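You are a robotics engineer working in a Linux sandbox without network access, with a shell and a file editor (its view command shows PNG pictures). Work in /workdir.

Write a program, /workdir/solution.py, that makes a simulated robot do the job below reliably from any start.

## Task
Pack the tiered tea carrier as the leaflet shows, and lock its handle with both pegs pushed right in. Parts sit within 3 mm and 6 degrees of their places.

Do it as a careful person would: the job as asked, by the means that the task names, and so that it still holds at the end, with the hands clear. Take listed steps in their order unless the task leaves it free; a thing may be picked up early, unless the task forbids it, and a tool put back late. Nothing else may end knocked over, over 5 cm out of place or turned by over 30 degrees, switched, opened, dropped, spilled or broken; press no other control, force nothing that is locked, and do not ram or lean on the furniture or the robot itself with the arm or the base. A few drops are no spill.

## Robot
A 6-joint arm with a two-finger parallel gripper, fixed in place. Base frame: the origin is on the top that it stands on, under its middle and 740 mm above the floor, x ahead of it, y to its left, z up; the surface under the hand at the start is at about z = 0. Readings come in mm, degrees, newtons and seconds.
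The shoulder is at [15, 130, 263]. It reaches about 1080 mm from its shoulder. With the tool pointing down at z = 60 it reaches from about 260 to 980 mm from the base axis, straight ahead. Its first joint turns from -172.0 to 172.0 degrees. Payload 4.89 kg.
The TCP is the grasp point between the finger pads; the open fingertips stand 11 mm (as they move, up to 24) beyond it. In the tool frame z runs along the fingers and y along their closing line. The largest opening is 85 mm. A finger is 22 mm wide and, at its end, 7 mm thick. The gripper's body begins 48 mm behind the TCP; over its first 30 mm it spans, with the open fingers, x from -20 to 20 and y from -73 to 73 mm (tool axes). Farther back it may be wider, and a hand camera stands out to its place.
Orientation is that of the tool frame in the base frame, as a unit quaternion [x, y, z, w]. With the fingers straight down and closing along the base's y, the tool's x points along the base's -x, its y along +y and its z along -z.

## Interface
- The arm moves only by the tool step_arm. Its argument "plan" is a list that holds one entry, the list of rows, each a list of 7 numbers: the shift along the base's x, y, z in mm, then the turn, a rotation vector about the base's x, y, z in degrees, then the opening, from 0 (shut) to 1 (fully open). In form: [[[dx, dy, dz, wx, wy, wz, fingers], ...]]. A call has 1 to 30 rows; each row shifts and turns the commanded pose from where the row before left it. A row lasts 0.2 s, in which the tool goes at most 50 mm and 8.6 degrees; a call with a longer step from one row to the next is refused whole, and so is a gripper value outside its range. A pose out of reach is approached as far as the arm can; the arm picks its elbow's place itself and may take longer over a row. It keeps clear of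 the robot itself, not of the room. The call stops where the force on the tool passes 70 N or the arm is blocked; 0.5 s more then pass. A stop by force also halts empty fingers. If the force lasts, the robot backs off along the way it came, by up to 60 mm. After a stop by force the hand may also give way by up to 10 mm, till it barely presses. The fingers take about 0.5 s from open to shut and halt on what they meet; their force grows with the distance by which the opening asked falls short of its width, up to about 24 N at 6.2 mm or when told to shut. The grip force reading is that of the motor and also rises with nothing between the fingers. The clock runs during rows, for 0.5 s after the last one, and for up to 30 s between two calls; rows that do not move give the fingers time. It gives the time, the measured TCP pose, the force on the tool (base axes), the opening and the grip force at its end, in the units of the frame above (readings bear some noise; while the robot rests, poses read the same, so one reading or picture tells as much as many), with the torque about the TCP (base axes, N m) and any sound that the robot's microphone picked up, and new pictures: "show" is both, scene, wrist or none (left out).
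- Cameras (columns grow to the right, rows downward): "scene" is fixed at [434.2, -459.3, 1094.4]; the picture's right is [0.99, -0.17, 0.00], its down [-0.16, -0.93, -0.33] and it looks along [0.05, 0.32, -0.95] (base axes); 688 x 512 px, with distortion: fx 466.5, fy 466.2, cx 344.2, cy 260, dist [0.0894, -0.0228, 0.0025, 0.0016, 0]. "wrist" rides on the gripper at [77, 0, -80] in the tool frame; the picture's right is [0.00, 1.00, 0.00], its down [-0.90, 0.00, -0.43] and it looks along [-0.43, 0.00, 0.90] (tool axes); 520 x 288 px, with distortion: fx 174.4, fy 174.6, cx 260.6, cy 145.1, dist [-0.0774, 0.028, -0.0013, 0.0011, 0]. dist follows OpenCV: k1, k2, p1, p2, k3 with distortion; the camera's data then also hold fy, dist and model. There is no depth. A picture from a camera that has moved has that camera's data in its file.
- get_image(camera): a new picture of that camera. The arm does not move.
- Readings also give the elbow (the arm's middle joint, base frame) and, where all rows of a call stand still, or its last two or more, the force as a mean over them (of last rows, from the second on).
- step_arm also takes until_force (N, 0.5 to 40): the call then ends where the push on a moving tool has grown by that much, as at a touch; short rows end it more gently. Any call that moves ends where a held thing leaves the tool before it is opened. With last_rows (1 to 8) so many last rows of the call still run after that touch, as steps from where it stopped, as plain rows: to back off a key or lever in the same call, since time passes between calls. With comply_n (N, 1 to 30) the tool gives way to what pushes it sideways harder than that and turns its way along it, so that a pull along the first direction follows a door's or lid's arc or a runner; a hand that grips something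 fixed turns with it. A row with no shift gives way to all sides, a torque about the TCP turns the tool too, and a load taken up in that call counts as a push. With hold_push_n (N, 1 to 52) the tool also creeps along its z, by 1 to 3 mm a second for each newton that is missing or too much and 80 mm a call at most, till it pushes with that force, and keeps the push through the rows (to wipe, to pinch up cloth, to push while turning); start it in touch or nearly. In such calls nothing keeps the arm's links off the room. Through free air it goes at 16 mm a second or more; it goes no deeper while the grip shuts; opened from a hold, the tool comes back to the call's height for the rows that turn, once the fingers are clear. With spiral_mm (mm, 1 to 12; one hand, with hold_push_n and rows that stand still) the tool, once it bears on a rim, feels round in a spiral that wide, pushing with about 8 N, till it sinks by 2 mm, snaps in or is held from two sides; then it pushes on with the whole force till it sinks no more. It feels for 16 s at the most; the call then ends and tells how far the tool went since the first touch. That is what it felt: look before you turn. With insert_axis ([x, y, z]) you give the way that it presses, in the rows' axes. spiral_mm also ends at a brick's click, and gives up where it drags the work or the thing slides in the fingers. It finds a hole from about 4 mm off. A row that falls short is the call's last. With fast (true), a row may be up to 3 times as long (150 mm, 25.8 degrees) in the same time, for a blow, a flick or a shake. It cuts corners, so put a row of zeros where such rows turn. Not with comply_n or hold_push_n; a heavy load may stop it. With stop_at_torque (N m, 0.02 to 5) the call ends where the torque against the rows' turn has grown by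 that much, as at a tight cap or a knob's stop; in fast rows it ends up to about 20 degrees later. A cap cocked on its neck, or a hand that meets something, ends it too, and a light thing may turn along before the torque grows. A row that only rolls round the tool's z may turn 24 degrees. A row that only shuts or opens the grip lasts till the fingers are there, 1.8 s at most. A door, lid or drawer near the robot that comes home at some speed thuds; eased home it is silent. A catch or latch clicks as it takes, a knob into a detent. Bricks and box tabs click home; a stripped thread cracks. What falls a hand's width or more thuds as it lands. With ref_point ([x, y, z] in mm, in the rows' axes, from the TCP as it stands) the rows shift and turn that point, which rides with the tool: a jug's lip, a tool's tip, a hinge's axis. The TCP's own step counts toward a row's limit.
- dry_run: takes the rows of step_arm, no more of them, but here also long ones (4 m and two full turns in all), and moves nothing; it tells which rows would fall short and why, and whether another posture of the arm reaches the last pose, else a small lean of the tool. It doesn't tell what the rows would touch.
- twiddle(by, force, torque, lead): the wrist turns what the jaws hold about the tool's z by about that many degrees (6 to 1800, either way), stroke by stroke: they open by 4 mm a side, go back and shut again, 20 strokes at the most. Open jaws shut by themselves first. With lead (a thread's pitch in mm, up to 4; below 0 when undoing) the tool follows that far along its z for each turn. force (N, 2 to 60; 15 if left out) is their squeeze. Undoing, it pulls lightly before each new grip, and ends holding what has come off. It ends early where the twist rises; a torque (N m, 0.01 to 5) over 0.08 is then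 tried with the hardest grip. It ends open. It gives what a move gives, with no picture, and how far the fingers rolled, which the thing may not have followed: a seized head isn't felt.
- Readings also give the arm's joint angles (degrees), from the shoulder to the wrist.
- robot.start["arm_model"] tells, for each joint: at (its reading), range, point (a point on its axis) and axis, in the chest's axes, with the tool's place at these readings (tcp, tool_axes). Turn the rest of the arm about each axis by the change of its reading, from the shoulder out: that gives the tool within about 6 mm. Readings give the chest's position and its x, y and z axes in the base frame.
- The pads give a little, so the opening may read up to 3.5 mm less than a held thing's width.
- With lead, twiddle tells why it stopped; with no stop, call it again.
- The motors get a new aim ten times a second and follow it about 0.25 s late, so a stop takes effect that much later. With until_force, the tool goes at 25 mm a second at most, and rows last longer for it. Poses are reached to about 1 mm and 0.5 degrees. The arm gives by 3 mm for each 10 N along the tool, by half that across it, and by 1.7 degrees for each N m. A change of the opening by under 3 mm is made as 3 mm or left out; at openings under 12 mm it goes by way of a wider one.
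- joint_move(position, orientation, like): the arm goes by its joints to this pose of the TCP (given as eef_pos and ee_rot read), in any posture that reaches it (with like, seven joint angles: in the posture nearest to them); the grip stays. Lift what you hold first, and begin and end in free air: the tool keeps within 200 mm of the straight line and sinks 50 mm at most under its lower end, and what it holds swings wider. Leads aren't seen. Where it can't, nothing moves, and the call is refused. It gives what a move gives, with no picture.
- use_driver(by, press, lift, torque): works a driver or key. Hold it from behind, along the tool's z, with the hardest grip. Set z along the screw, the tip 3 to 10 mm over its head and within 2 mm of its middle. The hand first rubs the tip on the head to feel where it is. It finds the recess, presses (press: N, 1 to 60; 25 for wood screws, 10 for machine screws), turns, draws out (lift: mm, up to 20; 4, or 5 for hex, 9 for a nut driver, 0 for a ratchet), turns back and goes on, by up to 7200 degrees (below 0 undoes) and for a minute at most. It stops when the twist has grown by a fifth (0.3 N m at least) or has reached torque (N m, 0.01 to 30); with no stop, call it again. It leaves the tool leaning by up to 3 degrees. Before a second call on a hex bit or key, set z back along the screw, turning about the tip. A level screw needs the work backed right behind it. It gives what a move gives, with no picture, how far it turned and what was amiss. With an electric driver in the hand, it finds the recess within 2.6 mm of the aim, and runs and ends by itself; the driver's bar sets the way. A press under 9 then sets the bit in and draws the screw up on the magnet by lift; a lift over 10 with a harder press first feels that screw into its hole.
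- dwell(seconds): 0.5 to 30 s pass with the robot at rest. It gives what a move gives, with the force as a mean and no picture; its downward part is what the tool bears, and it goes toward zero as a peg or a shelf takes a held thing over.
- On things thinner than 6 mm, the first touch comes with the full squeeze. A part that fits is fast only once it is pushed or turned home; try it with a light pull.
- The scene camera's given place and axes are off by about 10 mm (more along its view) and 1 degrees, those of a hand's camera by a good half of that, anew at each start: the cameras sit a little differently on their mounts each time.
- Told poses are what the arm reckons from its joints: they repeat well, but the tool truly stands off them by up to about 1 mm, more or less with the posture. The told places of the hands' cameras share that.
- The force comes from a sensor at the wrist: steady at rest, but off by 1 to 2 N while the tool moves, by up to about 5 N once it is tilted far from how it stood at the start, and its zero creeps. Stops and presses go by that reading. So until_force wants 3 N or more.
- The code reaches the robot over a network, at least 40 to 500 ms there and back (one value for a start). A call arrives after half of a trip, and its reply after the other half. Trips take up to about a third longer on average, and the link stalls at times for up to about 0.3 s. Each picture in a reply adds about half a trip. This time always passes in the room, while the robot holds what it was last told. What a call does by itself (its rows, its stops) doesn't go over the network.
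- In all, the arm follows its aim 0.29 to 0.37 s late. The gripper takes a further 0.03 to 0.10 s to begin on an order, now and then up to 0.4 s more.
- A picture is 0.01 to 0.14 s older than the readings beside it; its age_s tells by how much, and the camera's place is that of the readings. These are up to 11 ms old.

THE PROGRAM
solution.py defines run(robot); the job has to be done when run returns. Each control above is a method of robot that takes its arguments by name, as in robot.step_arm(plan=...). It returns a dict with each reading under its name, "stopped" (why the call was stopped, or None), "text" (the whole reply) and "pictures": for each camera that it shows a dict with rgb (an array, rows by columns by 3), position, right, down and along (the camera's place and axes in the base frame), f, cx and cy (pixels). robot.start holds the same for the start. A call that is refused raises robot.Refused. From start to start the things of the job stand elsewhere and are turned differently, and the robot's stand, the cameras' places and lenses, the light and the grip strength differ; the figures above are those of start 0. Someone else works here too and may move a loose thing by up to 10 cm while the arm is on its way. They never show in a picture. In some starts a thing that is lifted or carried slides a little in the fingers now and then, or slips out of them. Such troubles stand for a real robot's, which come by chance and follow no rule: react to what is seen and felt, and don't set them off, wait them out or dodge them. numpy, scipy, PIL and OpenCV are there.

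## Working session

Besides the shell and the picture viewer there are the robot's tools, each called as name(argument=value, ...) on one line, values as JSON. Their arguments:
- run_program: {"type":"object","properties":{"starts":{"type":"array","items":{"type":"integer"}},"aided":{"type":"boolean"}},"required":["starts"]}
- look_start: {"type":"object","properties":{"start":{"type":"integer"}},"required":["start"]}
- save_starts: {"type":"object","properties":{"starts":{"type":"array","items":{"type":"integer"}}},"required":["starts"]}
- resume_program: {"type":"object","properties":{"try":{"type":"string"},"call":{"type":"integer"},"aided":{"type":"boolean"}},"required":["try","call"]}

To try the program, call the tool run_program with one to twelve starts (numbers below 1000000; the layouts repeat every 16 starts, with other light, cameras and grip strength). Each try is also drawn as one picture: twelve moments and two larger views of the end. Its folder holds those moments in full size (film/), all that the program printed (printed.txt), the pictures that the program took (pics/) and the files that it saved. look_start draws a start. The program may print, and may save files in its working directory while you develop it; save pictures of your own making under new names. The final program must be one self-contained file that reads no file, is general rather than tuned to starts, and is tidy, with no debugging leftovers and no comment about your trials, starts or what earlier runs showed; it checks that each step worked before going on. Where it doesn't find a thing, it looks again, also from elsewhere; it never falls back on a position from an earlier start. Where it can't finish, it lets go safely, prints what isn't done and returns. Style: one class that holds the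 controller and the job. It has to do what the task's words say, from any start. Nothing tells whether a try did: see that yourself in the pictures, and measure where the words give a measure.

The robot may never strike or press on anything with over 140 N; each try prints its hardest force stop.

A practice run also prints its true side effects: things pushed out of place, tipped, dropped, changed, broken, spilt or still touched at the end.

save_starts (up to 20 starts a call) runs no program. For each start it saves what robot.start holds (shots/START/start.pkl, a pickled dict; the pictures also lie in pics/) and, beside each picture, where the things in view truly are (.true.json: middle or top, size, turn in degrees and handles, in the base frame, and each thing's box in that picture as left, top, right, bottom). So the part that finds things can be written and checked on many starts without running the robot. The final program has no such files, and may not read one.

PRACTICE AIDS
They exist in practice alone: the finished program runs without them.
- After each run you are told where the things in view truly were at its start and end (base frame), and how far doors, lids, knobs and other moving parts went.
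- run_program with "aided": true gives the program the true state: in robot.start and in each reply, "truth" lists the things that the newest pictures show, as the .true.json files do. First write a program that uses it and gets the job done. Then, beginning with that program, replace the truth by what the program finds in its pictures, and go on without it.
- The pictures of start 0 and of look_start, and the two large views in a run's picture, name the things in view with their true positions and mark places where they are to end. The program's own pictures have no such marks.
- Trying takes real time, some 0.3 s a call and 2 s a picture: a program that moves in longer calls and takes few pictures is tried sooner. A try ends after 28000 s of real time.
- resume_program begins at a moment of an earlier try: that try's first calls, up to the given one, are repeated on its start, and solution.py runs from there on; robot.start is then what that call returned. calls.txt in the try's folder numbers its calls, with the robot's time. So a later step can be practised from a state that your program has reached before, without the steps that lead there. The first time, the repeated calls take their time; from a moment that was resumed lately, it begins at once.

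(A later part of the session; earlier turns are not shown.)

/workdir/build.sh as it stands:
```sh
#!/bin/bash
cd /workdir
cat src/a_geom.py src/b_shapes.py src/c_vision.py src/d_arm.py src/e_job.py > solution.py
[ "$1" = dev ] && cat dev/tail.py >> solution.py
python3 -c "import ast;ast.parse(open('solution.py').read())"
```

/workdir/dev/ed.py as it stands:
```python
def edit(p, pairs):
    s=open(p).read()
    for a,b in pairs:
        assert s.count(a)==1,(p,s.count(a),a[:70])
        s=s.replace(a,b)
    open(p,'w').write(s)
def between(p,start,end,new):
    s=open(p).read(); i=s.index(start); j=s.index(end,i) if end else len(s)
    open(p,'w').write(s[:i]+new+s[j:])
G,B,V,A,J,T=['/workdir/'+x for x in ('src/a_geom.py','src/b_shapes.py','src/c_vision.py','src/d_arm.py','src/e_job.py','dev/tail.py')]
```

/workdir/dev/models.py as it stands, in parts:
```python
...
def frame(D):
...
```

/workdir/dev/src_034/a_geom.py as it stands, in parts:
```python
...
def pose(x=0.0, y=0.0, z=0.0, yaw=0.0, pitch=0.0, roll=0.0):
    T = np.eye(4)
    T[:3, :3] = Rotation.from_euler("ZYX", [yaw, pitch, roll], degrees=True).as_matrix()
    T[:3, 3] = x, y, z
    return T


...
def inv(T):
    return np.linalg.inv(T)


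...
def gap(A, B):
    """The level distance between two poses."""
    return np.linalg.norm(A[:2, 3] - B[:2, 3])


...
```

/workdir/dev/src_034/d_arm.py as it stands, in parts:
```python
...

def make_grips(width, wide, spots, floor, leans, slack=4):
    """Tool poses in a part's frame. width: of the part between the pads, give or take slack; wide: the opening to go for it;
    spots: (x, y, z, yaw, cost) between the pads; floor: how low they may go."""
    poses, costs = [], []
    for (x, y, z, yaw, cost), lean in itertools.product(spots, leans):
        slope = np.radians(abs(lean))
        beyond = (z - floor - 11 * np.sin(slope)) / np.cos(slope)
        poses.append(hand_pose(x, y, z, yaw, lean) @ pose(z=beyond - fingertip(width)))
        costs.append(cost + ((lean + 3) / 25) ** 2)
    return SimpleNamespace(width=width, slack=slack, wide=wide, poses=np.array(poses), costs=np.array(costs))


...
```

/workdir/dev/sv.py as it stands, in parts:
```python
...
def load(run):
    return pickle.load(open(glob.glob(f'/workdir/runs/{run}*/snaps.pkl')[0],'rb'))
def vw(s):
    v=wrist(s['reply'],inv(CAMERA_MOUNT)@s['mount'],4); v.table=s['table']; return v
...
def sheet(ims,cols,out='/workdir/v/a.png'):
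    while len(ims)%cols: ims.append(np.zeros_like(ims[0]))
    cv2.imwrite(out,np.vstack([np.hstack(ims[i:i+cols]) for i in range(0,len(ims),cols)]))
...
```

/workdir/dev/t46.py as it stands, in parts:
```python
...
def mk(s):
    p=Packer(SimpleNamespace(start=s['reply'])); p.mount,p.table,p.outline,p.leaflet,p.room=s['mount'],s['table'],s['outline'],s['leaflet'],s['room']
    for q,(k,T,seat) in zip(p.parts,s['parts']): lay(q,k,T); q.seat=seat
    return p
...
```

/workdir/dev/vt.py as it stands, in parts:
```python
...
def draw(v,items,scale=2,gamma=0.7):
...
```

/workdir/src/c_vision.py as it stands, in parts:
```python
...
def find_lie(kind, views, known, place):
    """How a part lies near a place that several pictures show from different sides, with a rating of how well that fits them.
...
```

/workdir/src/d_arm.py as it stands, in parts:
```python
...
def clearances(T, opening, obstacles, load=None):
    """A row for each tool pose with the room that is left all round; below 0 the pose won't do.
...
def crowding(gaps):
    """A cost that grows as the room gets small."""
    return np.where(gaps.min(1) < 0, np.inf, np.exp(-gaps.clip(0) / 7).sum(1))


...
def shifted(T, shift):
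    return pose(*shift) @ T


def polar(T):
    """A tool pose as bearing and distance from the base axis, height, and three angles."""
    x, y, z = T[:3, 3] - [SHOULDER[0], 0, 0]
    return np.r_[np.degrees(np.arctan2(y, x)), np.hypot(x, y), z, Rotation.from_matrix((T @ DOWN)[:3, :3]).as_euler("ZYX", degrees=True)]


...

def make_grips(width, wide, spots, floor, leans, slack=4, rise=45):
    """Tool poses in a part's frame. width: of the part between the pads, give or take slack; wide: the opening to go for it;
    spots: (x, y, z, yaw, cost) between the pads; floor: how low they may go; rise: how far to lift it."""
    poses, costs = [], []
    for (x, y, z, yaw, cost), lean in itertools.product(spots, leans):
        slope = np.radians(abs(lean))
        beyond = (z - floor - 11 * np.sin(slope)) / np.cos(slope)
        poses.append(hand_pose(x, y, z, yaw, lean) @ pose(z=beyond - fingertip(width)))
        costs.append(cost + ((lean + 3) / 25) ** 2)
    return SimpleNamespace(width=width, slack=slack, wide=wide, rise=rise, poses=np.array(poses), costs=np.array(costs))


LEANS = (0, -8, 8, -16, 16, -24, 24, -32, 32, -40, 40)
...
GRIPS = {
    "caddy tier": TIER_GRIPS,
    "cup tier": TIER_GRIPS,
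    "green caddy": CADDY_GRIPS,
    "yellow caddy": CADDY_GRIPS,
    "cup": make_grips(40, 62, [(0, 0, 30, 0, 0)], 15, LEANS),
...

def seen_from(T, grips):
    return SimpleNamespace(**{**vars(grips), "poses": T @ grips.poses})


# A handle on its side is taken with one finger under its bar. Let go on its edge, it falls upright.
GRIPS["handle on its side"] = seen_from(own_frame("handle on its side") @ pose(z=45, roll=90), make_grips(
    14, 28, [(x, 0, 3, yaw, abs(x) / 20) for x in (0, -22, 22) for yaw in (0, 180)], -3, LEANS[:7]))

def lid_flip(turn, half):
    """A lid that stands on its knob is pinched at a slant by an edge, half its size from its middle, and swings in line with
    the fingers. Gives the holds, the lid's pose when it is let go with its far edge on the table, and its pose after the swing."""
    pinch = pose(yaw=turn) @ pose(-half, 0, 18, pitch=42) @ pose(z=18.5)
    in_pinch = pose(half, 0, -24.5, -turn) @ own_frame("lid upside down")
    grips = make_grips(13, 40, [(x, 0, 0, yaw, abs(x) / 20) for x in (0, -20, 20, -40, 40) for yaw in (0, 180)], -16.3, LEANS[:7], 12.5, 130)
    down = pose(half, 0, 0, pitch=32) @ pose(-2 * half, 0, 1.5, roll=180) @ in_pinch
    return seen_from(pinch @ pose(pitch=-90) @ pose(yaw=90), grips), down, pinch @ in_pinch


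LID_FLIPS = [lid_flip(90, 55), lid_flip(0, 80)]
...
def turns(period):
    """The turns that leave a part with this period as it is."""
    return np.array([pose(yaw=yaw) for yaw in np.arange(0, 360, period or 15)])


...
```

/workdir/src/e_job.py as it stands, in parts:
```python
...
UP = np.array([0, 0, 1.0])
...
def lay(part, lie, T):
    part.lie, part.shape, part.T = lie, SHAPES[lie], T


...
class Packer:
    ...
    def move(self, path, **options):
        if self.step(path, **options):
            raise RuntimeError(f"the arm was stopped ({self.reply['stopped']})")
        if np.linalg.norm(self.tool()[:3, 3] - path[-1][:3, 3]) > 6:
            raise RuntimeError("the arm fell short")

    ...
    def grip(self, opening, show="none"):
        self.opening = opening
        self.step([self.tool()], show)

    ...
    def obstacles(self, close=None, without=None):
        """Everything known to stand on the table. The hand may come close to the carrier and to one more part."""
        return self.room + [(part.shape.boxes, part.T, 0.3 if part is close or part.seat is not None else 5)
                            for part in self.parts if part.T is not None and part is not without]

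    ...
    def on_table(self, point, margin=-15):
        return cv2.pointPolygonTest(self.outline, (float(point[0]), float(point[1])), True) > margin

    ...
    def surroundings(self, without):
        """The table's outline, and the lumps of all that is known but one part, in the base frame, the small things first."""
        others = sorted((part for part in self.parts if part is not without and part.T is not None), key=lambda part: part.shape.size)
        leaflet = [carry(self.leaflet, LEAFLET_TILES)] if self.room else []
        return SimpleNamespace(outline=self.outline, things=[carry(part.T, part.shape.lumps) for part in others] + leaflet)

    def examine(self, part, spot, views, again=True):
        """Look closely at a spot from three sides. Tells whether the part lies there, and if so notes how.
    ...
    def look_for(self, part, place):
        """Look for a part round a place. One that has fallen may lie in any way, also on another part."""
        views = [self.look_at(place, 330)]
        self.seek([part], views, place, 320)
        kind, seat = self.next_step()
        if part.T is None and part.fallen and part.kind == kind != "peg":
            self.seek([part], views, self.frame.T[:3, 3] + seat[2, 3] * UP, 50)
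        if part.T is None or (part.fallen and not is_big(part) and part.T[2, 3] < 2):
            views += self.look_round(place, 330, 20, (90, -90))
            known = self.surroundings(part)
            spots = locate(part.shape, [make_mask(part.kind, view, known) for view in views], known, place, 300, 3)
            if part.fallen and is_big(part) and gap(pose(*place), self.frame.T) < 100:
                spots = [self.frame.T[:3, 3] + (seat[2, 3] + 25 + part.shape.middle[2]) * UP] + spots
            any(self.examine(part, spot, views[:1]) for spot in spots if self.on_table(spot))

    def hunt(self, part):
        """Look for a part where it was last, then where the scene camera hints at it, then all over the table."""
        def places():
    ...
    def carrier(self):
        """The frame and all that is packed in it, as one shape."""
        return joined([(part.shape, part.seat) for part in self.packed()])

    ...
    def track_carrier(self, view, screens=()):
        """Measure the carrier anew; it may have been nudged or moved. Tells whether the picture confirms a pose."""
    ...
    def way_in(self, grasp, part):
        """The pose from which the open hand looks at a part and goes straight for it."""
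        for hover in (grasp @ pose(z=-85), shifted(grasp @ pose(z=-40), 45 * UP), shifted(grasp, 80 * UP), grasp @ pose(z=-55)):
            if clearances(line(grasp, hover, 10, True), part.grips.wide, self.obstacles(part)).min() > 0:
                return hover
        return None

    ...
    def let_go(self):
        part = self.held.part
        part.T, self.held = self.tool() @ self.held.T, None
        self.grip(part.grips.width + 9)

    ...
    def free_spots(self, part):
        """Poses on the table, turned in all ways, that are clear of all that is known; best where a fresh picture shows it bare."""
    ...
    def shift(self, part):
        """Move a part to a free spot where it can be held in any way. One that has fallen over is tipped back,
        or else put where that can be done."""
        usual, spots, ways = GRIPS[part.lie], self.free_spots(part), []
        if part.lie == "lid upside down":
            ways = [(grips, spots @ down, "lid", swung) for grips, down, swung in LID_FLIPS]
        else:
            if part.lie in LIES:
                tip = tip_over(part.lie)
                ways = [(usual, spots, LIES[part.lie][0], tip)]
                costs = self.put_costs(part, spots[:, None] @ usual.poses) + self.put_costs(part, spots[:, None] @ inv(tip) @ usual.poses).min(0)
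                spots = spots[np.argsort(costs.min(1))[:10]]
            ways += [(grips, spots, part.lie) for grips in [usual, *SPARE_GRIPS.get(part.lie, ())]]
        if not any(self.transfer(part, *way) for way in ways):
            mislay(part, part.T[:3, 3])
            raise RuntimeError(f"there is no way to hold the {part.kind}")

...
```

```bash
cd /workdir; cat runs/037_start22/log.txt runs/038_start25/log.txt | cut -c1-150 | head -120
```

```text
[0] resume (np.float64(0.0), '035_start22', 291, 'lid')
[2]  track peg True (0.7 -2.6 -2.0) 0.41
[14]  EXAM lid 4 r0.27 tilt 111 z 147 | true tilt 180 z 16 err (-242 -43 125)
[20]  EXAM lid upside down 4 r0.82 tilt 179 z -1 | true tilt 180 z 16 err (-0 -0 -2)
[20] hunted lid upside down (737 419 -0 91 0)
[21] GRASP lid upside down 13 None cpu 2.3 t 876.8
[22] GRASP lid upside down 13 ('(27 761 37 -179 0 -48)', 1) cpu 2.3 t 876.8
[24]  track lid upside down True (0.0 0.0 0.0) False
[25]  track lid upside down True (0.0 0.0 0.0) False
[27]  closed 25.2
[28]   move off (0.8 -4.0 3.4)(1.8 -0.1 0.2) F0 (-2.1 2.2 6.4) F (-1.3 3.4 -5.5) 12.8
[33]  at (0.6 -0.3 -5.1) F (-2.1 4.0 -2.6) 
[37]  SET DOWN
[39] hunted lid (263 610 -0 91 0)
[40] GRASP lid 20 ('(72 645 40 -89 -8 0)', 1) cpu 0.1 t 946.3
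[41]  track lid True (-0.8 0.0 -0.6) 0.85
[42]  track lid True (-0.1 0.1 -0.0) 0.85
[44]  closed 20.0 (0.3 -0.6 0.0) 0.95/57
[47]  carrier (-0.1 -0.0 0.0)(0.0 -0.0 0.0) False 0.50/3
[49]  carrier (-0.2 1.1 -0.2)(0.0 0.0 0.4) True 0.93/147
[52]  carrier (-0.0 -0.0 0.1)(0.0 0.0 -0.1) False 0.56/16
[54]  at (-0.3 0.0 0.2) F (-0.4 1.2 1.8) stop
[57]  carrier (0.4 -0.8 0.1)(0.0 0.0 -0.3) True 0.95/43
[57]  SEAT lid (0.1 -0.5 -0.0)(-0.0 -0.5 0.1) 0.86
[59] real 175 cpu 33
[0] resume (np.float64(0.0), '035_start25', 33, 'caddy tier')
[4]  track cup True (0.2 0.4 -0.0) 0.85
[4]  track peg True (-0.6 -0.4 3.2) 0.74
[17]  EXAM caddy tier 4 r0.83 tilt 12 z 7 | true tilt 12 z 34 err (0 -0 -2)
[17] hunted caddy tier (662 -77 7 -28 12)
[17] GRASP caddy tier 6 None cpu 8.4 t 196.1
[18] GRASP caddy tier 6 None cpu 14.1 t 196.1
[18] TROUBLE there is no way to hold the caddy tier
[22]  track lid True (-0.4 0.5 0.2) 0.72
[34]  EXAM caddy tier 4 r0.86 tilt 12 z 8 | true tilt 12 z 34 err (0 -1 -1)
[34] hunted caddy tier (662 -78 8 152 12)
[34] GRASP caddy tier 6 None cpu 9.5 t 270.6
[35] GRASP caddy tier 6 None cpu 17.2 t 270.6
[35] TROUBLE there is no way to hold the caddy tier
[39]  track peg True (0.1 0.2 0.3) 0.59
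[51]  EXAM caddy tier 4 r0.81 tilt 12 z 8 | true tilt 12 z 35 err (-0 -0 -2)
[51] hunted caddy tier (662 -78 8 153 12)
[51] GRASP caddy tier 6 None cpu 11.5 t 352.6
[52] GRASP caddy tier 6 None cpu 14.2 t 352.6
[52] TROUBLE there is no way to hold the caddy tier
[56]  track peg True (-0.4 0.0 0.5) 0.66
[68]  EXAM caddy tier 4 r0.84 tilt 12 z 8 | true tilt 12 z 35 err (1 -1 -2)
[68] hunted caddy tier (662 -79 8 153 12)
[68] GRASP caddy tier 6 None cpu 8.5 t 434.4
[69] GRASP caddy tier 6 None cpu 13.4 t 434.4
[69] TROUBLE there is no way to hold the caddy tier
[73]  track peg True (-0.0 -0.0 -0.0) 0.62
[85]  EXAM caddy tier 4 r0.83 tilt 12 z 8 | true tilt 12 z 35 err (1 -1 -2)
[85] hunted caddy tier (662 -79 8 153 12)
[85] GRASP caddy tier 6 None cpu 9.1 t 513.6
[86] GRASP caddy tier 6 None cpu 13.8 t 513.6
[86] TROUBLE there is no way to hold the caddy tier
[90]  track peg True (-0.0 0.6 -0.4) 0.56
[102]  EXAM caddy tier 4 r0.83 tilt 12 z 8 | true tilt 12 z 35 err (-0 0 -2)
[102] hunted caddy tier (662 -79 8 153 12)
[102] GRASP caddy tier 6 None cpu 9.6 t 596.1
[103] GRASP caddy tier 6 None cpu 14.2 t 596.1
[103] TROUBLE there is no way to hold the caddy tier
[107]  track peg True (-0.9 -1.1 0.5) 0.56
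[119]  EXAM caddy tier 4 r0.74 tilt 13 z 9 | true tilt 4 z 32 err (2 3 2)
[119] hunted caddy tier (663 -79 9 153 13)
[119] GRASP caddy tier 6 None cpu 8.9 t 675.4
[120] GRASP caddy tier 6 None cpu 18.0 t 675.4
[120] TROUBLE there is no way to hold the caddy tier
[124]  track peg True (0.8 0.7 0.2) 0.58
[136]  EXAM caddy tier 4 r0.87 tilt 4 z 5 | true tilt 4 z 32 err (1 -0 -1)
[136] hunted caddy tier (665 -79 5 155 4)
[136] GRASP caddy tier 6 None cpu 12.1 t 754.9
[137] GRASP caddy tier 6 None cpu 19.5 t 754.9
[137] TROUBLE there is no way to hold the caddy tier
[139] real 753 cpu 366
```

```bash
cd /workdir/dev; cat > t56.py <<'E'
from t46 import *
np.set_printoptions(precision=1,suppress=True,linewidth=200)
S=load('038_start25'); i=[i for i,s in enumerate(S) if 'examine' in s][0]; s=S[i]
p=mk(s); part=p.parts[1]; views=[vw(x) for x in S[i-2:i+1]]
f=find_lie('caddy tier',views,p.surroundings(part),s['examine'][2]); lay(part,f.lie,f.T); pickle.dump((s,f.T),open('/tmp/c25.pkl','wb'))
sheet([draw(v,[(q.lie,q.T) for q in p.parts if q.T is not None],1.3) for v in views],2)
g=part.grips=GRIPS['caddy tier']; others=p.obstacles(without=part)
takes=((part.T@turns(180))[:,None]@g.poses).reshape(-1,4,4); c=crowding(clearances(takes,g.wide,p.obstacles(part)))
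print(np.isfinite(c).sum()); k=np.argmin(c+np.tile(g.costs,2)); G=takes[k]; H=g.poses[k%len(g.poses)]
print(p.way_in(G,part) is not None)
load_=(part.shape.boxes,inv(H),others)
gaps=clearances(np.array([shifted(G,z*UP) for z in (0,3,7,15,30,45,85)]),6,others,load_)
bad=np.where(gaps.min(0)<2)[0]; print(gaps.shape,bad); print(gaps[:,bad].T); print([q.kind for q in p.parts if q.T is not None and q is not part])
E
export OMP_NUM_THREADS=1 OPENBLAS_NUM_THREADS=1; python3 t56.py
```

```text
135
True
(7, 65) [52 54 64]
[[-19.5 -18.2 -16.4 -12.8  -6.    0.8  18.8]
 [-30.7 -33.6 -37.5 -42.8 -42.8 -42.8 -39.1]
 [ -3.2  -0.2   3.8  11.8  26.8  41.8  81.8]]
['frame', 'green caddy', 'yellow caddy', 'cup', 'cup', 'cup', 'lid', 'handle', 'peg', 'peg']
```

View /workdir/v/a.png

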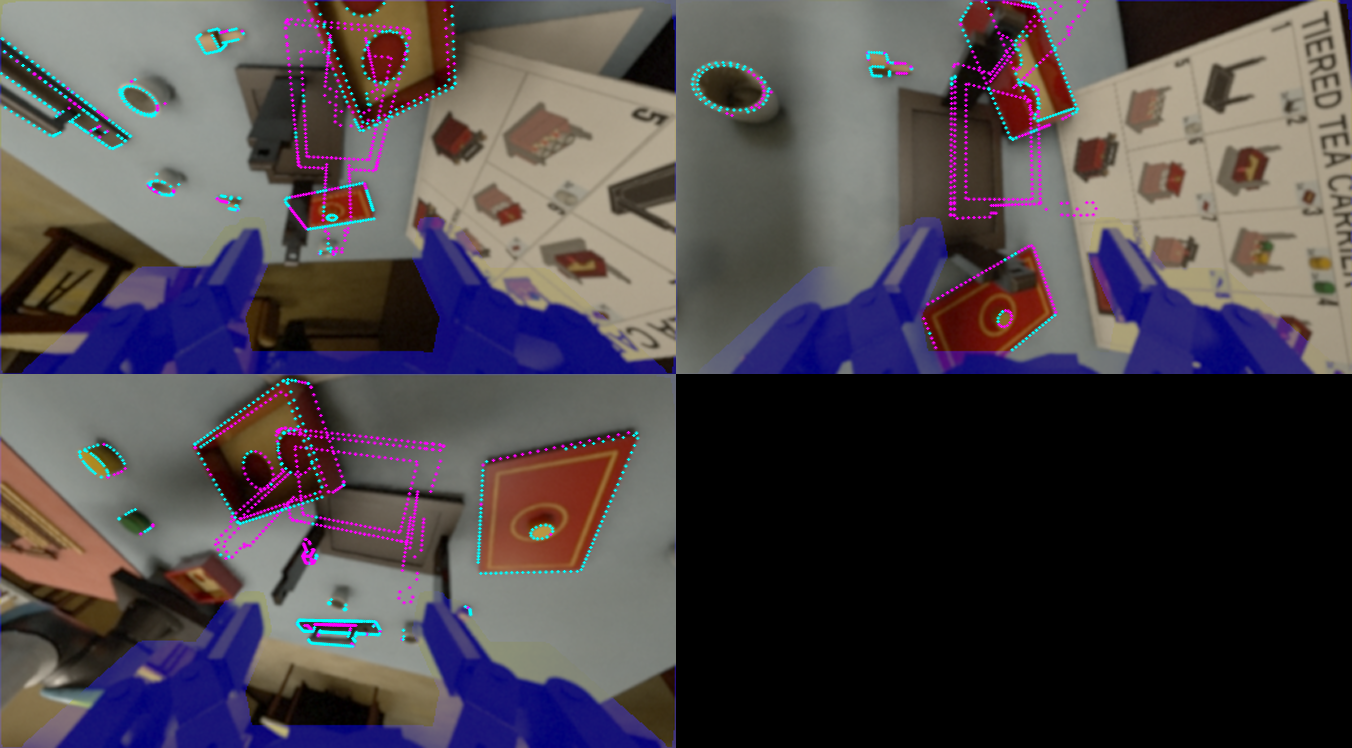

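```bash
cd /workdir; cat > /tmp/e5.py <<'E'
exec(open('/workdir/dev/ed.py').read())
edit(J,[('''            any(self.examine(part, spot, views[:1]) for spot in spots if self.on_table(spot))
''','''            any(self.examine(part, spot, views[:1]) for spot in spots if self.on_table(spot))
        if part.fallen and part.T is not None and gap(part.T, self.frame.T) < 300:
            any(self.track_carrier(view, [(part.shape.boxes, part.T)]) for view in views)
'''),
('''        """Look for a part round a place. One that has fallen may lie in any way, also on another part."""''',
'''        """Look for a part round a place. One that has fallen may lie in any way, also on another part, and may have moved the carrier."""'''),
('path[-1][:3, 3]) > 6:','path[-1][:3, 3]) > 9:')])
E
python3 /tmp/e5.py; ./build.sh dev
```

```text
(no output)
```

resume_program(try="035_start25", call=33, aided=true)

```text
start 25: the program ran to its end; ended at 279 s after 38 calls; force stops 0; side effects: none; picture: runs/039_start25/film.png
truly, at the start (base frame, mm): carrier frame middle [701.0, -173.0, 84.0], turned -54.0 degrees; caddy tier middle [566.0, 44.0, 26.0], turned -12.0 degrees; yellow tea caddy middle [422.0, 186.0, 17.0], turned 63.0 degrees; cup tier middle [249.0, -52.0, 26.0], turned -27.0 degrees; tasting cup middle [500.0, -305.0, 17.0], turned 56.0 degrees; tasting cup middle [913.0, -482.0, 17.0], turned 102.0 degrees; tasting cup middle [548.0, -468.0, 17.0], turned 17.0 degrees; carrier lid middle [828.0, -355.0, 16.0], turned -124.0 degrees; carrier handle middle [376.0, -377.0, 26.0], turned 151.0 degrees; locking peg middle [550.0, -189.0, 10.0], turned -132.0 degrees; locking peg middle [653.0, -470.0, 10.0], turned 22.0 degrees; tea carrier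 leaflet middle [950.0, -112.0, 133.0], turned -43.0 degrees
truly, at the end (base frame, mm): carrier frame middle [680.0, -244.0, 84.0], turned -52.0 degrees; caddy tier middle [680.0, -244.0, 39.0], turned -52.0 degrees; yellow tea caddy middle [422.0, 186.0, 17.0], turned 63.0 degrees; cup tier middle [249.0, -52.0, 26.0], turned -27.0 degrees; tasting cup middle [500.0, -305.0, 17.0], turned 56.0 degrees; tasting cup middle [913.0, -482.0, 17.0], turned 102.0 degrees; tasting cup middle [548.0, -468.0, 17.0], turned 17.0 degrees; carrier lid middle [828.0, -355.0, 16.0], turned -124.0 degrees; carrier handle middle [376.0, -377.0, 26.0], turned 151.0 degrees; locking peg middle [550.0, -189.0, 10.0], turned -132.0 degrees; locking peg middle [653.0, -470.0, 10.0], turned 22.0 degrees; tea carrier leaflet middle [950.0, -112.0, 133.0], turned -43.0 degrees
result None
```

resume_program(try="035_start31", call=317, aided=true)

```text
start 31: the program ran to its end; ended at 1004 s after 17 calls; force stops 0; side effects: tc low was dropped, not set down; tc lid was dropped, not set down; tc high was dropped, not set down; picture: runs/040_start31/film.png
truly, at the start (base frame, mm): carrier frame middle [434.0, 298.0, 84.0], turned -34.0 degrees; caddy tier middle [197.0, 303.0, 26.0], turned -3.0 degrees; green tea caddy middle [0.0, 160.0, 17.0], turned -102.0 degrees; yellow tea caddy middle [163.0, 418.0, 17.0], turned 12.0 degrees; cup tier middle [202.0, 102.0, 26.0], turned -10.0 degrees; tasting cup middle [600.0, 36.0, 17.0], turned 164.0 degrees; tasting cup middle [949.0, 106.0, 17.0], turned 38.0 degrees; tasting cup middle [538.0, 443.0, 17.0], turned 176.0 degrees; carrier lid middle [737.0, 256.0, 16.0], turned -162.0 degrees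; carrier handle middle [428.0, 46.0, 26.0], turned 2.0 degrees; locking peg middle [590.0, 198.0, 10.0], turned -137.0 degrees; locking peg middle [844.0, 102.0, 10.0], turned 151.0 degrees; tea carrier leaflet middle [616.0, 593.0, 133.0], turned -3.0 degrees
truly, at the end (base frame, mm): carrier frame middle [436.0, 304.0, 84.0], turned -37.0 degrees; caddy tier middle [436.0, 304.0, 39.0], turned -37.0 degrees; cup tier middle [436.0, 304.0, 85.0], turned 143.0 degrees; carrier lid middle [436.0, 304.0, 121.0], turned 142.0 degrees; carrier handle middle [292.0, 212.0, 15.0], turned 137.0 degrees; locking peg middle [590.0, 198.0, 10.0], turned -137.0 degrees; locking peg middle [844.0, 102.0, 10.0], turned 151.0 degrees
AttributeError: 'NoneType' object has no attribute 'width'
```

```bash
cd /workdir; cat runs/039_start25/log.txt runs/040_start31/log.txt | cut -c1-150 | head -90
```

```text
[0] resume (np.float64(0.0), '035_start25', 33, 'caddy tier')
[4]  track cup True (0.3 0.3 -0.0) 0.85
[4]  track peg True (-0.5 -0.3 3.6) 0.72
[17]  EXAM caddy tier 4 r0.81 tilt 12 z 7 | true tilt 12 z 34 err (0 -0 -2)
[17]  carrier (-44.6 59.6 -0.0)(0.0 -0.0 2.2) True 0.72/147
[17] hunted caddy tier (662 -77 7 152 12)
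[18] GRASP caddy tier 6 ('(-2 629 41 154 8 12)', 1) cpu 0.3 t 196.1
[19]  track caddy tier True (-0.6 -1.2 -0.2) 0.51
[20]  track caddy tier True (0.0 0.4 0.0) 0.53
[22]  closed 6.0 (0.1 -0.7 -0.1) 0.55/82
[25]  carrier (0.0 0.0 -0.0)(0.0 0.0 0.0) False 0.21/47
[27]  carrier (0.4 0.2 -0.0)(0.0 -0.0 -0.3) True 0.59/162
[31]  carrier (-0.0 -0.0 -0.0)(0.0 -0.0 0.0) False 0.06/65
[33]  at (-0.0 -0.1 0.6) F (-0.5 0.5 0.7) stop
[36]  carrier (-0.0 -0.0 -0.0)(0.0 -0.0 0.0) False 0.21/96
[36]  SEAT caddy tier (-0.3 0.2 0.6)(-0.8 -0.4 0.3) 0.87
[38] real 143 cpu 31
[0] resume (np.float64(0.0), '035_start31', 317, 'handle')
[4]  track peg True (0.7 0.3 -0.9) 0.69
[16]  EXAM handle on its side 4 r0.74 tilt 101 z 0 | true tilt 103 z 15 err (1 0 -0)
[16]  carrier (0.3 -0.0 -0.0)(-0.0 -0.0 -0.1) True 0.95/71
[16] hunted handle on its side (293 212 0 -133 0)
[17] nd, seat) @ turns(SHAPES[kind].period))
    ~~~~~~~~~~^^^^^^^^^^^^^^^^^^^^^^^^^^^^^^^^^^^^^^^^^^^^^^^^^^^^^^^^^^^^^
  File "solution.py", line 1632, in fetch
    self.shift(loose[0])
    ~~~~~~~~~~^^^^^^^^^^
  File "solution.py", line 1709, in shift
    costs = self.put_costs(part, spots[:, None] @ usual.poses) + self.put_costs(part, spots[:, None] @ inv(tip) @ usual.poses).min(0)
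            ~~~~~~~~~~~~~~^^^^^^^^^^^^^^^^^^^^^^^^^^^^^^^^^^^^
  File "solution.py", line 1553, in put_costs
    opening, others, flat = part.grips.width + 9, self.obstacles(without=part), puts.reshape(-1, 4, 4)
                            ^^^^^^^^^^^^^^^^
AttributeError: 'NoneType' object has no attribute 'width'

[17] real 96 cpu 57
```

```bash
cd /workdir; cat > /tmp/e6.py <<'E'
exec(open('/workdir/dev/ed.py').read())
edit(J,[('''        usual, spots, ways = GRIPS[part.lie], self.free_spots(part), []
''','''        usual = part.grips = GRIPS[part.lie]
        spots, ways = self.free_spots(part), []
''')])
E
python3 /tmp/e6.py; ./build.sh dev
```

```text
(no output)
```

resume_program(try="035_start31", call=317, aided=true)

```text
start 31: the program ran to its end; ended at 1290 s after 106 calls; force stops 0; side effects: tc low was dropped, not set down; tc lid was dropped, not set down; tc high was dropped, not set down; picture: runs/041_start31/film.png
truly, at the start (base frame, mm): carrier frame middle [434.0, 298.0, 84.0], turned -34.0 degrees; caddy tier middle [197.0, 303.0, 26.0], turned -3.0 degrees; green tea caddy middle [0.0, 160.0, 17.0], turned -102.0 degrees; yellow tea caddy middle [163.0, 418.0, 17.0], turned 12.0 degrees; cup tier middle [202.0, 102.0, 26.0], turned -10.0 degrees; tasting cup middle [600.0, 36.0, 17.0], turned 164.0 degrees; tasting cup middle [949.0, 106.0, 17.0], turned 38.0 degrees; tasting cup middle [538.0, 443.0, 17.0], turned 176.0 degrees; carrier lid middle [737.0, 256.0, 16.0], turned -162.0 degrees; carrier handle middle [428.0, 46.0, 26.0], turned 2.0 degrees; locking peg middle [590.0, 198.0, 10.0], turned -137.0 degrees; locking peg middle [844.0, 102.0, 10.0], turned 151.0 degrees; tea carrier leaflet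 middle [616.0, 593.0, 133.0], turned -3.0 degrees
truly, at the end (base frame, mm): carrier frame middle [436.0, 304.0, 84.0], turned -37.0 degrees; caddy tier middle [436.0, 304.0, 39.0], turned -37.0 degrees; cup tier middle [436.0, 304.0, 85.0], turned 143.0 degrees; carrier lid middle [436.0, 304.0, 121.0], turned 142.0 degrees; carrier handle middle [436.0, 304.0, 165.0], turned -37.0 degrees; locking peg middle [590.0, 198.0, 10.0], turned -137.0 degrees; locking peg middle [844.0, 102.0, 10.0], turned 151.0 degrees; tea carrier leaflet middle [616.0, 593.0, 133.0], turned -3.0 degrees
result None
```

```bash
cd /workdir; cat runs/041_start31/log.txt | cut -c1-150 | head -70
```

```text
[0] resume (np.float64(0.0), '035_start31', 317, 'handle')
[4]  track peg True (0.7 0.3 -0.7) 0.7
[16]  EXAM handle on its side 4 r0.74 tilt 101 z 0 | true tilt 103 z 15 err (1 0 -0)
[16]  carrier (0.3 -0.0 -0.0)(-0.0 -0.0 -0.1) True 0.93/71
[16] hunted handle on its side (293 212 -0 -133 0)
[18] GRASP handle on its side 14 ('(41 339 33 132 -23 14)', 1) cpu 0.9 t 973.5
[19]  track handle on its side True (0.0 0.0 0.0) False
[20]  track handle on its side True (0.0 0.0 0.0) False
[22]  closed 14.0
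[28]  at (-0.2 0.1 0.0) F (-0.5 0.0 -0.7) stop
[32]  SET DOWN
[44]  EXAM handle on its side 4 r0.80 tilt 101 z 0 | true tilt 103 z 15 err (-0 0 -0)
[44] hunted handle on its side (665 -87 0 -87 0)
[46] GRASP handle on its side 14 ('(-6 607 30 -177 0 13)', 1) cpu 0.8 t 1073.5
[47]  track handle on its side True (0.0 0.0 0.0) False
[48]  track handle on its side True (0.0 0.0 0.0) False
[50]  closed 14.0
[55]  at (-0.1 -0.1 -0.5) F (-0.3 -0.3 -0.7) stop
[59]  SET DOWN
[71]  EXAM handle on its side 4 r0.77 tilt 102 z -0 | true tilt 103 z 15 err (0 0 -1)
[71] hunted handle on its side (601 -108 -0 129 0)
[73] GRASP handle on its side 14 ('(-13 570 30 -141 -0 -13)', 1) cpu 1.0 t 1166.9
[74]  track handle on its side True (0.0 0.0 0.0) False
[75]  track handle on its side True (0.0 0.0 0.0) False
[77]  closed 14.0
[83]  at (-0.4 0.1 0.2) F (-0.9 0.3 -0.9) stop
[87]  SET DOWN
[89] hunted handle (634 -80 0 34 0)
[90] GRASP handle 17.7 ('(-8 580 50 34 0 0)', 1) cpu 0.1 t 1243.9
[91]  track handle True (-0.1 -0.3 0.0) 0.77
[92]  track handle True (0.0 -0.1 -0.0) 0.78
[94]  closed 17.6 (-0.3 -0.0 0.1) 0.57/97
[98]  slid -6.5 -0.2
[98]  carrier (-0.3 -0.0 -0.2)(0.0 -0.0 0.1) True 0.93/80
[101]  carrier (0.2 0.1 -0.1)(0.0 0.0 0.0) True 0.92/78
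[103]  at (-0.3 0.3 0.4) F (-0.8 0.9 0.1) stop
[106]  carrier (-0.0 -0.0 0.1)(-0.0 0.0 0.0) True 0.85/105
[106]  SEAT handle (-0.4 -0.4 1.6)(-3.5 -1.4 0.0) 0.88
[106] real 486 cpu 199
```

```bash
cd /workdir/dev; cat > t57.py <<'E'
from t46 import *
S=load('041_start31'); ims=[]
for s in S:
    if 18<=s['call']<=34 or 46<=s['call']<=61 or 73<=s['call']<=88:
        t=[t for t in s['reply'].get('truth',[]) if 'handle' in t['name']]; v=vw(s)
        print(s['call'],np.round(polar(v.tool)),s['reply']['opening'],[(x['centre'],x['tilt'],x.get('turn',x.get('yaw'))) for x in t])
print(t[0].keys() if t else '')
E
export OMP_NUM_THREADS=1 OPENBLAS_NUM_THREADS=1; python3 t57.py
```

```text
19 [ 39. 349. 114. 131. -23.  14.] 28.0 [([292.0, 212.0, 15.0], 103, 137.0)]
20 [ 40. 345.  73. 132. -24.  14.] 28.0 [([292.0, 212.0, 15.0], 103, 137.0)]
32 [ -10.  634.  152. -158.  -11.  -65.] 85.2 [([665.0, -87.0, 15.0], 103, -177.0)]
34 [  -4.  648.  235. -158.  -12.   -0.] 85.2 [([665.0, -87.0, 15.0], 103, -177.0)]
47 [  -4.  604.  113. -177.   -0.   13.] 27.6 [([665.0, -87.0, 15.0], 103, -177.0)]
48 [  -5.  605.   72. -177.    0.   13.] 27.6 [([665.0, -87.0, 15.0], 103, -177.0)]
59 [  -6.  507.  153. -150.    0.  -63.] 85.2 [([601.0, -108.0, 15.0], 103, -141.0)]
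61 [   2.  526.  236. -150.  -12.    0.] 85.2 [([601.0, -108.0, 15.0], 103, -141.0)]
74 [ -14.  585.  113. -141.   -0.  -12.] 27.6 [([601.0, -108.0, 15.0], 103, -141.0)]
75 [ -13.  578.   71. -141.    0.  -13.] 27.6 [([601.0, -108.0, 15.0], 103, -141.0)]
87 [ -5. 587. 153.  30.   0.  63.] 85.2 [([634.0, -80.0, 26.0], 0, 34.0)]
dict_keys(['name', 'centre', 'size', 'yaw', 'tilt', 'foot_top_z'])
```

```bash
cd /workdir; cat > /tmp/e7.py <<'E'
exec(open('/workdir/dev/ed.py').read())
edit(A,[('''def make_grips(width, wide, spots, floor, leans, slack=4, rise=45):''','''def make_grips(width, wide, spots, floor, leans, slack=4):'''),
('''    spots: (x, y, z, yaw, cost) between the pads; floor: how low they may go; rise: how far to lift it."""''',
'''    spots: (x, y, z, yaw, cost) between the pads; floor: how low they may go; loose: the opening to let go; rise: how far to lift it."""'''),
('wide=wide, rise=rise, poses','wide=wide, loose=width + 9, rise=45, poses'),
('''def seen_from(T, grips):
    return SimpleNamespace(**{**vars(grips), "poses": T @ grips.poses})''','''def seen_from(T, grips, **changes):
    return SimpleNamespace(**{**vars(grips), "poses": T @ grips.poses, **changes})'''),
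('''Let go on its edge, it falls upright.''','''Stood on its edge, it sinks upright as the fingers open.'''),
('''-3, LEANS[:7]))''','''-3, LEANS[:7]), loose=52)'''),
('LEANS[:7], 12.5, 130)','LEANS[:7], 12.5)'),
('''pose(yaw=90), grips), down,''','''pose(yaw=90), grips, loose=80, rise=130), down,''')])
edit(J,[('part.grips.width + 9, self.obstacles(without=part), puts','part.grips.loose, self.obstacles(without=part), puts'),
('self.grip(part.grips.width + 9)','self.grip(part.grips.loose)')])
E
python3 /tmp/e7.py; ./build.sh dev; grep -n "width + 9" src/*
```

```text
src/d_arm.py:227:    return SimpleNamespace(width=width, slack=slack, wide=wide, loose=width + 9, rise=45, poses=np.array(poses), costs=np.array(costs))
```

resume_program(try="035_start31", call=317, aided=true)

```text
start 31: the program ran to its end; ended at 1147 s after 61 calls; force stops 0; side effects: tc low was dropped, not set down; tc lid was dropped, not set down; tc high was dropped, not set down; picture: runs/042_start31/film.png
truly, at the start (base frame, mm): carrier frame middle [434.0, 298.0, 84.0], turned -34.0 degrees; caddy tier middle [197.0, 303.0, 26.0], turned -3.0 degrees; green tea caddy middle [0.0, 160.0, 17.0], turned -102.0 degrees; yellow tea caddy middle [163.0, 418.0, 17.0], turned 12.0 degrees; cup tier middle [202.0, 102.0, 26.0], turned -10.0 degrees; tasting cup middle [600.0, 36.0, 17.0], turned 164.0 degrees; tasting cup middle [949.0, 106.0, 17.0], turned 38.0 degrees; tasting cup middle [538.0, 443.0, 17.0], turned 176.0 degrees; carrier lid middle [737.0, 256.0, 16.0], turned -162.0 degrees; carrier handle middle [428.0, 46.0, 26.0], turned 2.0 degrees; locking peg middle [590.0, 198.0, 10.0], turned -137.0 degrees; locking peg middle [844.0, 102.0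, 10.0], turned 151.0 degrees; tea carrier leaflet middle [616.0, 593.0, 133.0], turned -3.0 degrees
truly, at the end (base frame, mm): carrier frame middle [436.0, 304.0, 84.0], turned -37.0 degrees; caddy tier middle [436.0, 304.0, 39.0], turned -37.0 degrees; cup tier middle [436.0, 304.0, 85.0], turned 143.0 degrees; carrier lid middle [436.0, 304.0, 121.0], turned 142.0 degrees; carrier handle middle [436.0, 304.0, 165.0], turned -37.0 degrees; locking peg middle [590.0, 198.0, 10.0], turned -137.0 degrees; locking peg middle [844.0, 102.0, 10.0], turned 151.0 degrees; tea carrier leaflet middle [616.0, 593.0, 133.0], turned -3.0 degrees
result None
```

resume_program(try="035_start24", call=282, aided=true)

```text
start 24: the program ran to its end; ended at 1008 s after 65 calls; force stops 0; side effects: tc lid was dropped, not set down; tc low was dropped, not set down; tc high was dropped, not set down; picture: runs/043_start24/film.png
truly, at the start (base frame, mm): carrier frame middle [497.0, 329.0, 84.0], turned -140.0 degrees; caddy tier middle [210.0, 520.0, 26.0], turned -119.0 degrees; green tea caddy middle [60.0, 343.0, 17.0], turned -7.0 degrees; yellow tea caddy middle [61.0, 465.0, 17.0], turned -73.0 degrees; cup tier middle [229.0, 228.0, 26.0], turned -23.0 degrees; tasting cup middle [812.0, 147.0, 17.0], turned -125.0 degrees; tasting cup middle [880.0, 295.0, 17.0], turned 162.0 degrees; tasting cup middle [563.0, 69.0, 17.0], turned -153.0 degrees; carrier lid middle [718.0, 331.0, 16.0], turned -93.0 degrees; carrier handle middle [391.0, 74.0, 26.0], turned 12.0 degrees; locking peg middle [624.0, 192.0, 10.0], turned -174.0 degrees; locking peg middle [736.0, 133.0, 10.0], turned -61.0 degrees; tea carrier leaflet middle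 [629.0, 627.0, 133.0], turned -3.0 degrees
truly, at the end (base frame, mm): carrier frame middle [446.0, 402.0, 84.0], turned -140.0 degrees; caddy tier middle [447.0, 402.0, 39.0], turned -140.0 degrees; cup tier middle [446.0, 403.0, 85.0], turned 40.0 degrees; carrier lid middle [446.0, 402.0, 121.0], turned 40.0 degrees; carrier handle middle [391.0, 74.0, 26.0], turned 12.0 degrees; locking peg middle [624.0, 192.0, 10.0], turned -174.0 degrees; locking peg middle [736.0, 133.0, 10.0], turned -61.0 degrees; tea carrier leaflet middle [629.0, 627.0, 133.0], turned -3.0 degrees
result None
```

```bash
cd /workdir; cat runs/042_start31/log.txt runs/043_start24/log.txt | grep -v " track \| carrier " | cut -c1-150 | head -70
```

```text
[0] resume (np.float64(0.0), '035_start31', 317, 'handle')
[16]  EXAM handle on its side 4 r0.74 tilt 100 z 0 | true tilt 103 z 15 err (1 0 -0)
[16] hunted handle on its side (293 213 0 -133 2)
[18] GRASP handle on its side 14 ('(42 338 34 134 -16 11)', 1) cpu 1.2 t 973.6
[22]  closed 14.0
[28]  at (-0.4 -0.1 0.7) F (0.5 -0.6 -0.3) stop
[32]  SET DOWN
[44]  EXAM handle 4 r0.83 tilt 1 z -0 | true tilt 0 z 26 err (0 -1 -0)
[44] hunted handle (657 -77 -0 -180 0)
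[45] GRASP handle 17.7 ('(-7 602 50 -180 0 0)', 1) cpu 0.1 t 1075.2
[49]  closed 17.6 (0.0 -0.2 0.3) 0.69/98
[58]  at (0.1 -0.3 0.5) F (-1.0 0.3 -0.9) stop
[61]  SEAT handle (0.1 -0.2 -0.0)(-0.2 -0.0 0.3) 0.90
[61] real 302 cpu 140
[0] resume (np.float64(0.0), '035_start24', 282, 'lid')
[14]  EXAM lid upside down 4 r0.32 tilt 113 z 123 | true tilt 180 z 16 err (-173 63 113)
[21]  EXAM lid 4 r0.37 tilt 94 z 93 | true tilt 180 z 16 err (83 232 76)
[27]  EXAM lid upside down 4 r0.84 tilt 180 z -1 | true tilt 180 z 16 err (1 -1 -2)
[27] hunted lid upside down (647 321 -0 -56 0)
[29] GRASP lid upside down 13 ('(28 620 38 130 -5 -48)', 1) cpu 1.8 t 897.5
[33]  closed 23.2
[34]   move off (0.4 -5.2 3.3)(1.9 0.3 0.4) F0 (2.1 1.7 9.4) F (0.1 1.6 -4.2) 12.8
[39]  at (0.4 -0.1 -5.4) F (-1.3 1.5 3.4) 
[43]  SET DOWN
[45] hunted lid (50 520 -0 91 0)
[46] GRASP lid 20 ('(91 518 40 91 -8 -0)', 1) cpu 0.1 t 957.6
[50]  closed 20.0 (0.1 -0.5 -0.1) 0.95/59
[60]  at (-0.3 0.3 1.8) F (-0.8 0.0 -0.7) stop
[63]  SEAT lid (0.1 0.0 -0.0)(0.0 -0.3 -0.2) 0.91
[65] real 177 cpu 33
```

```bash
cd /workdir; rm dev/hook.py; cp -r src dev/src_044; ./build.sh dev
```

```text
(no output)
```

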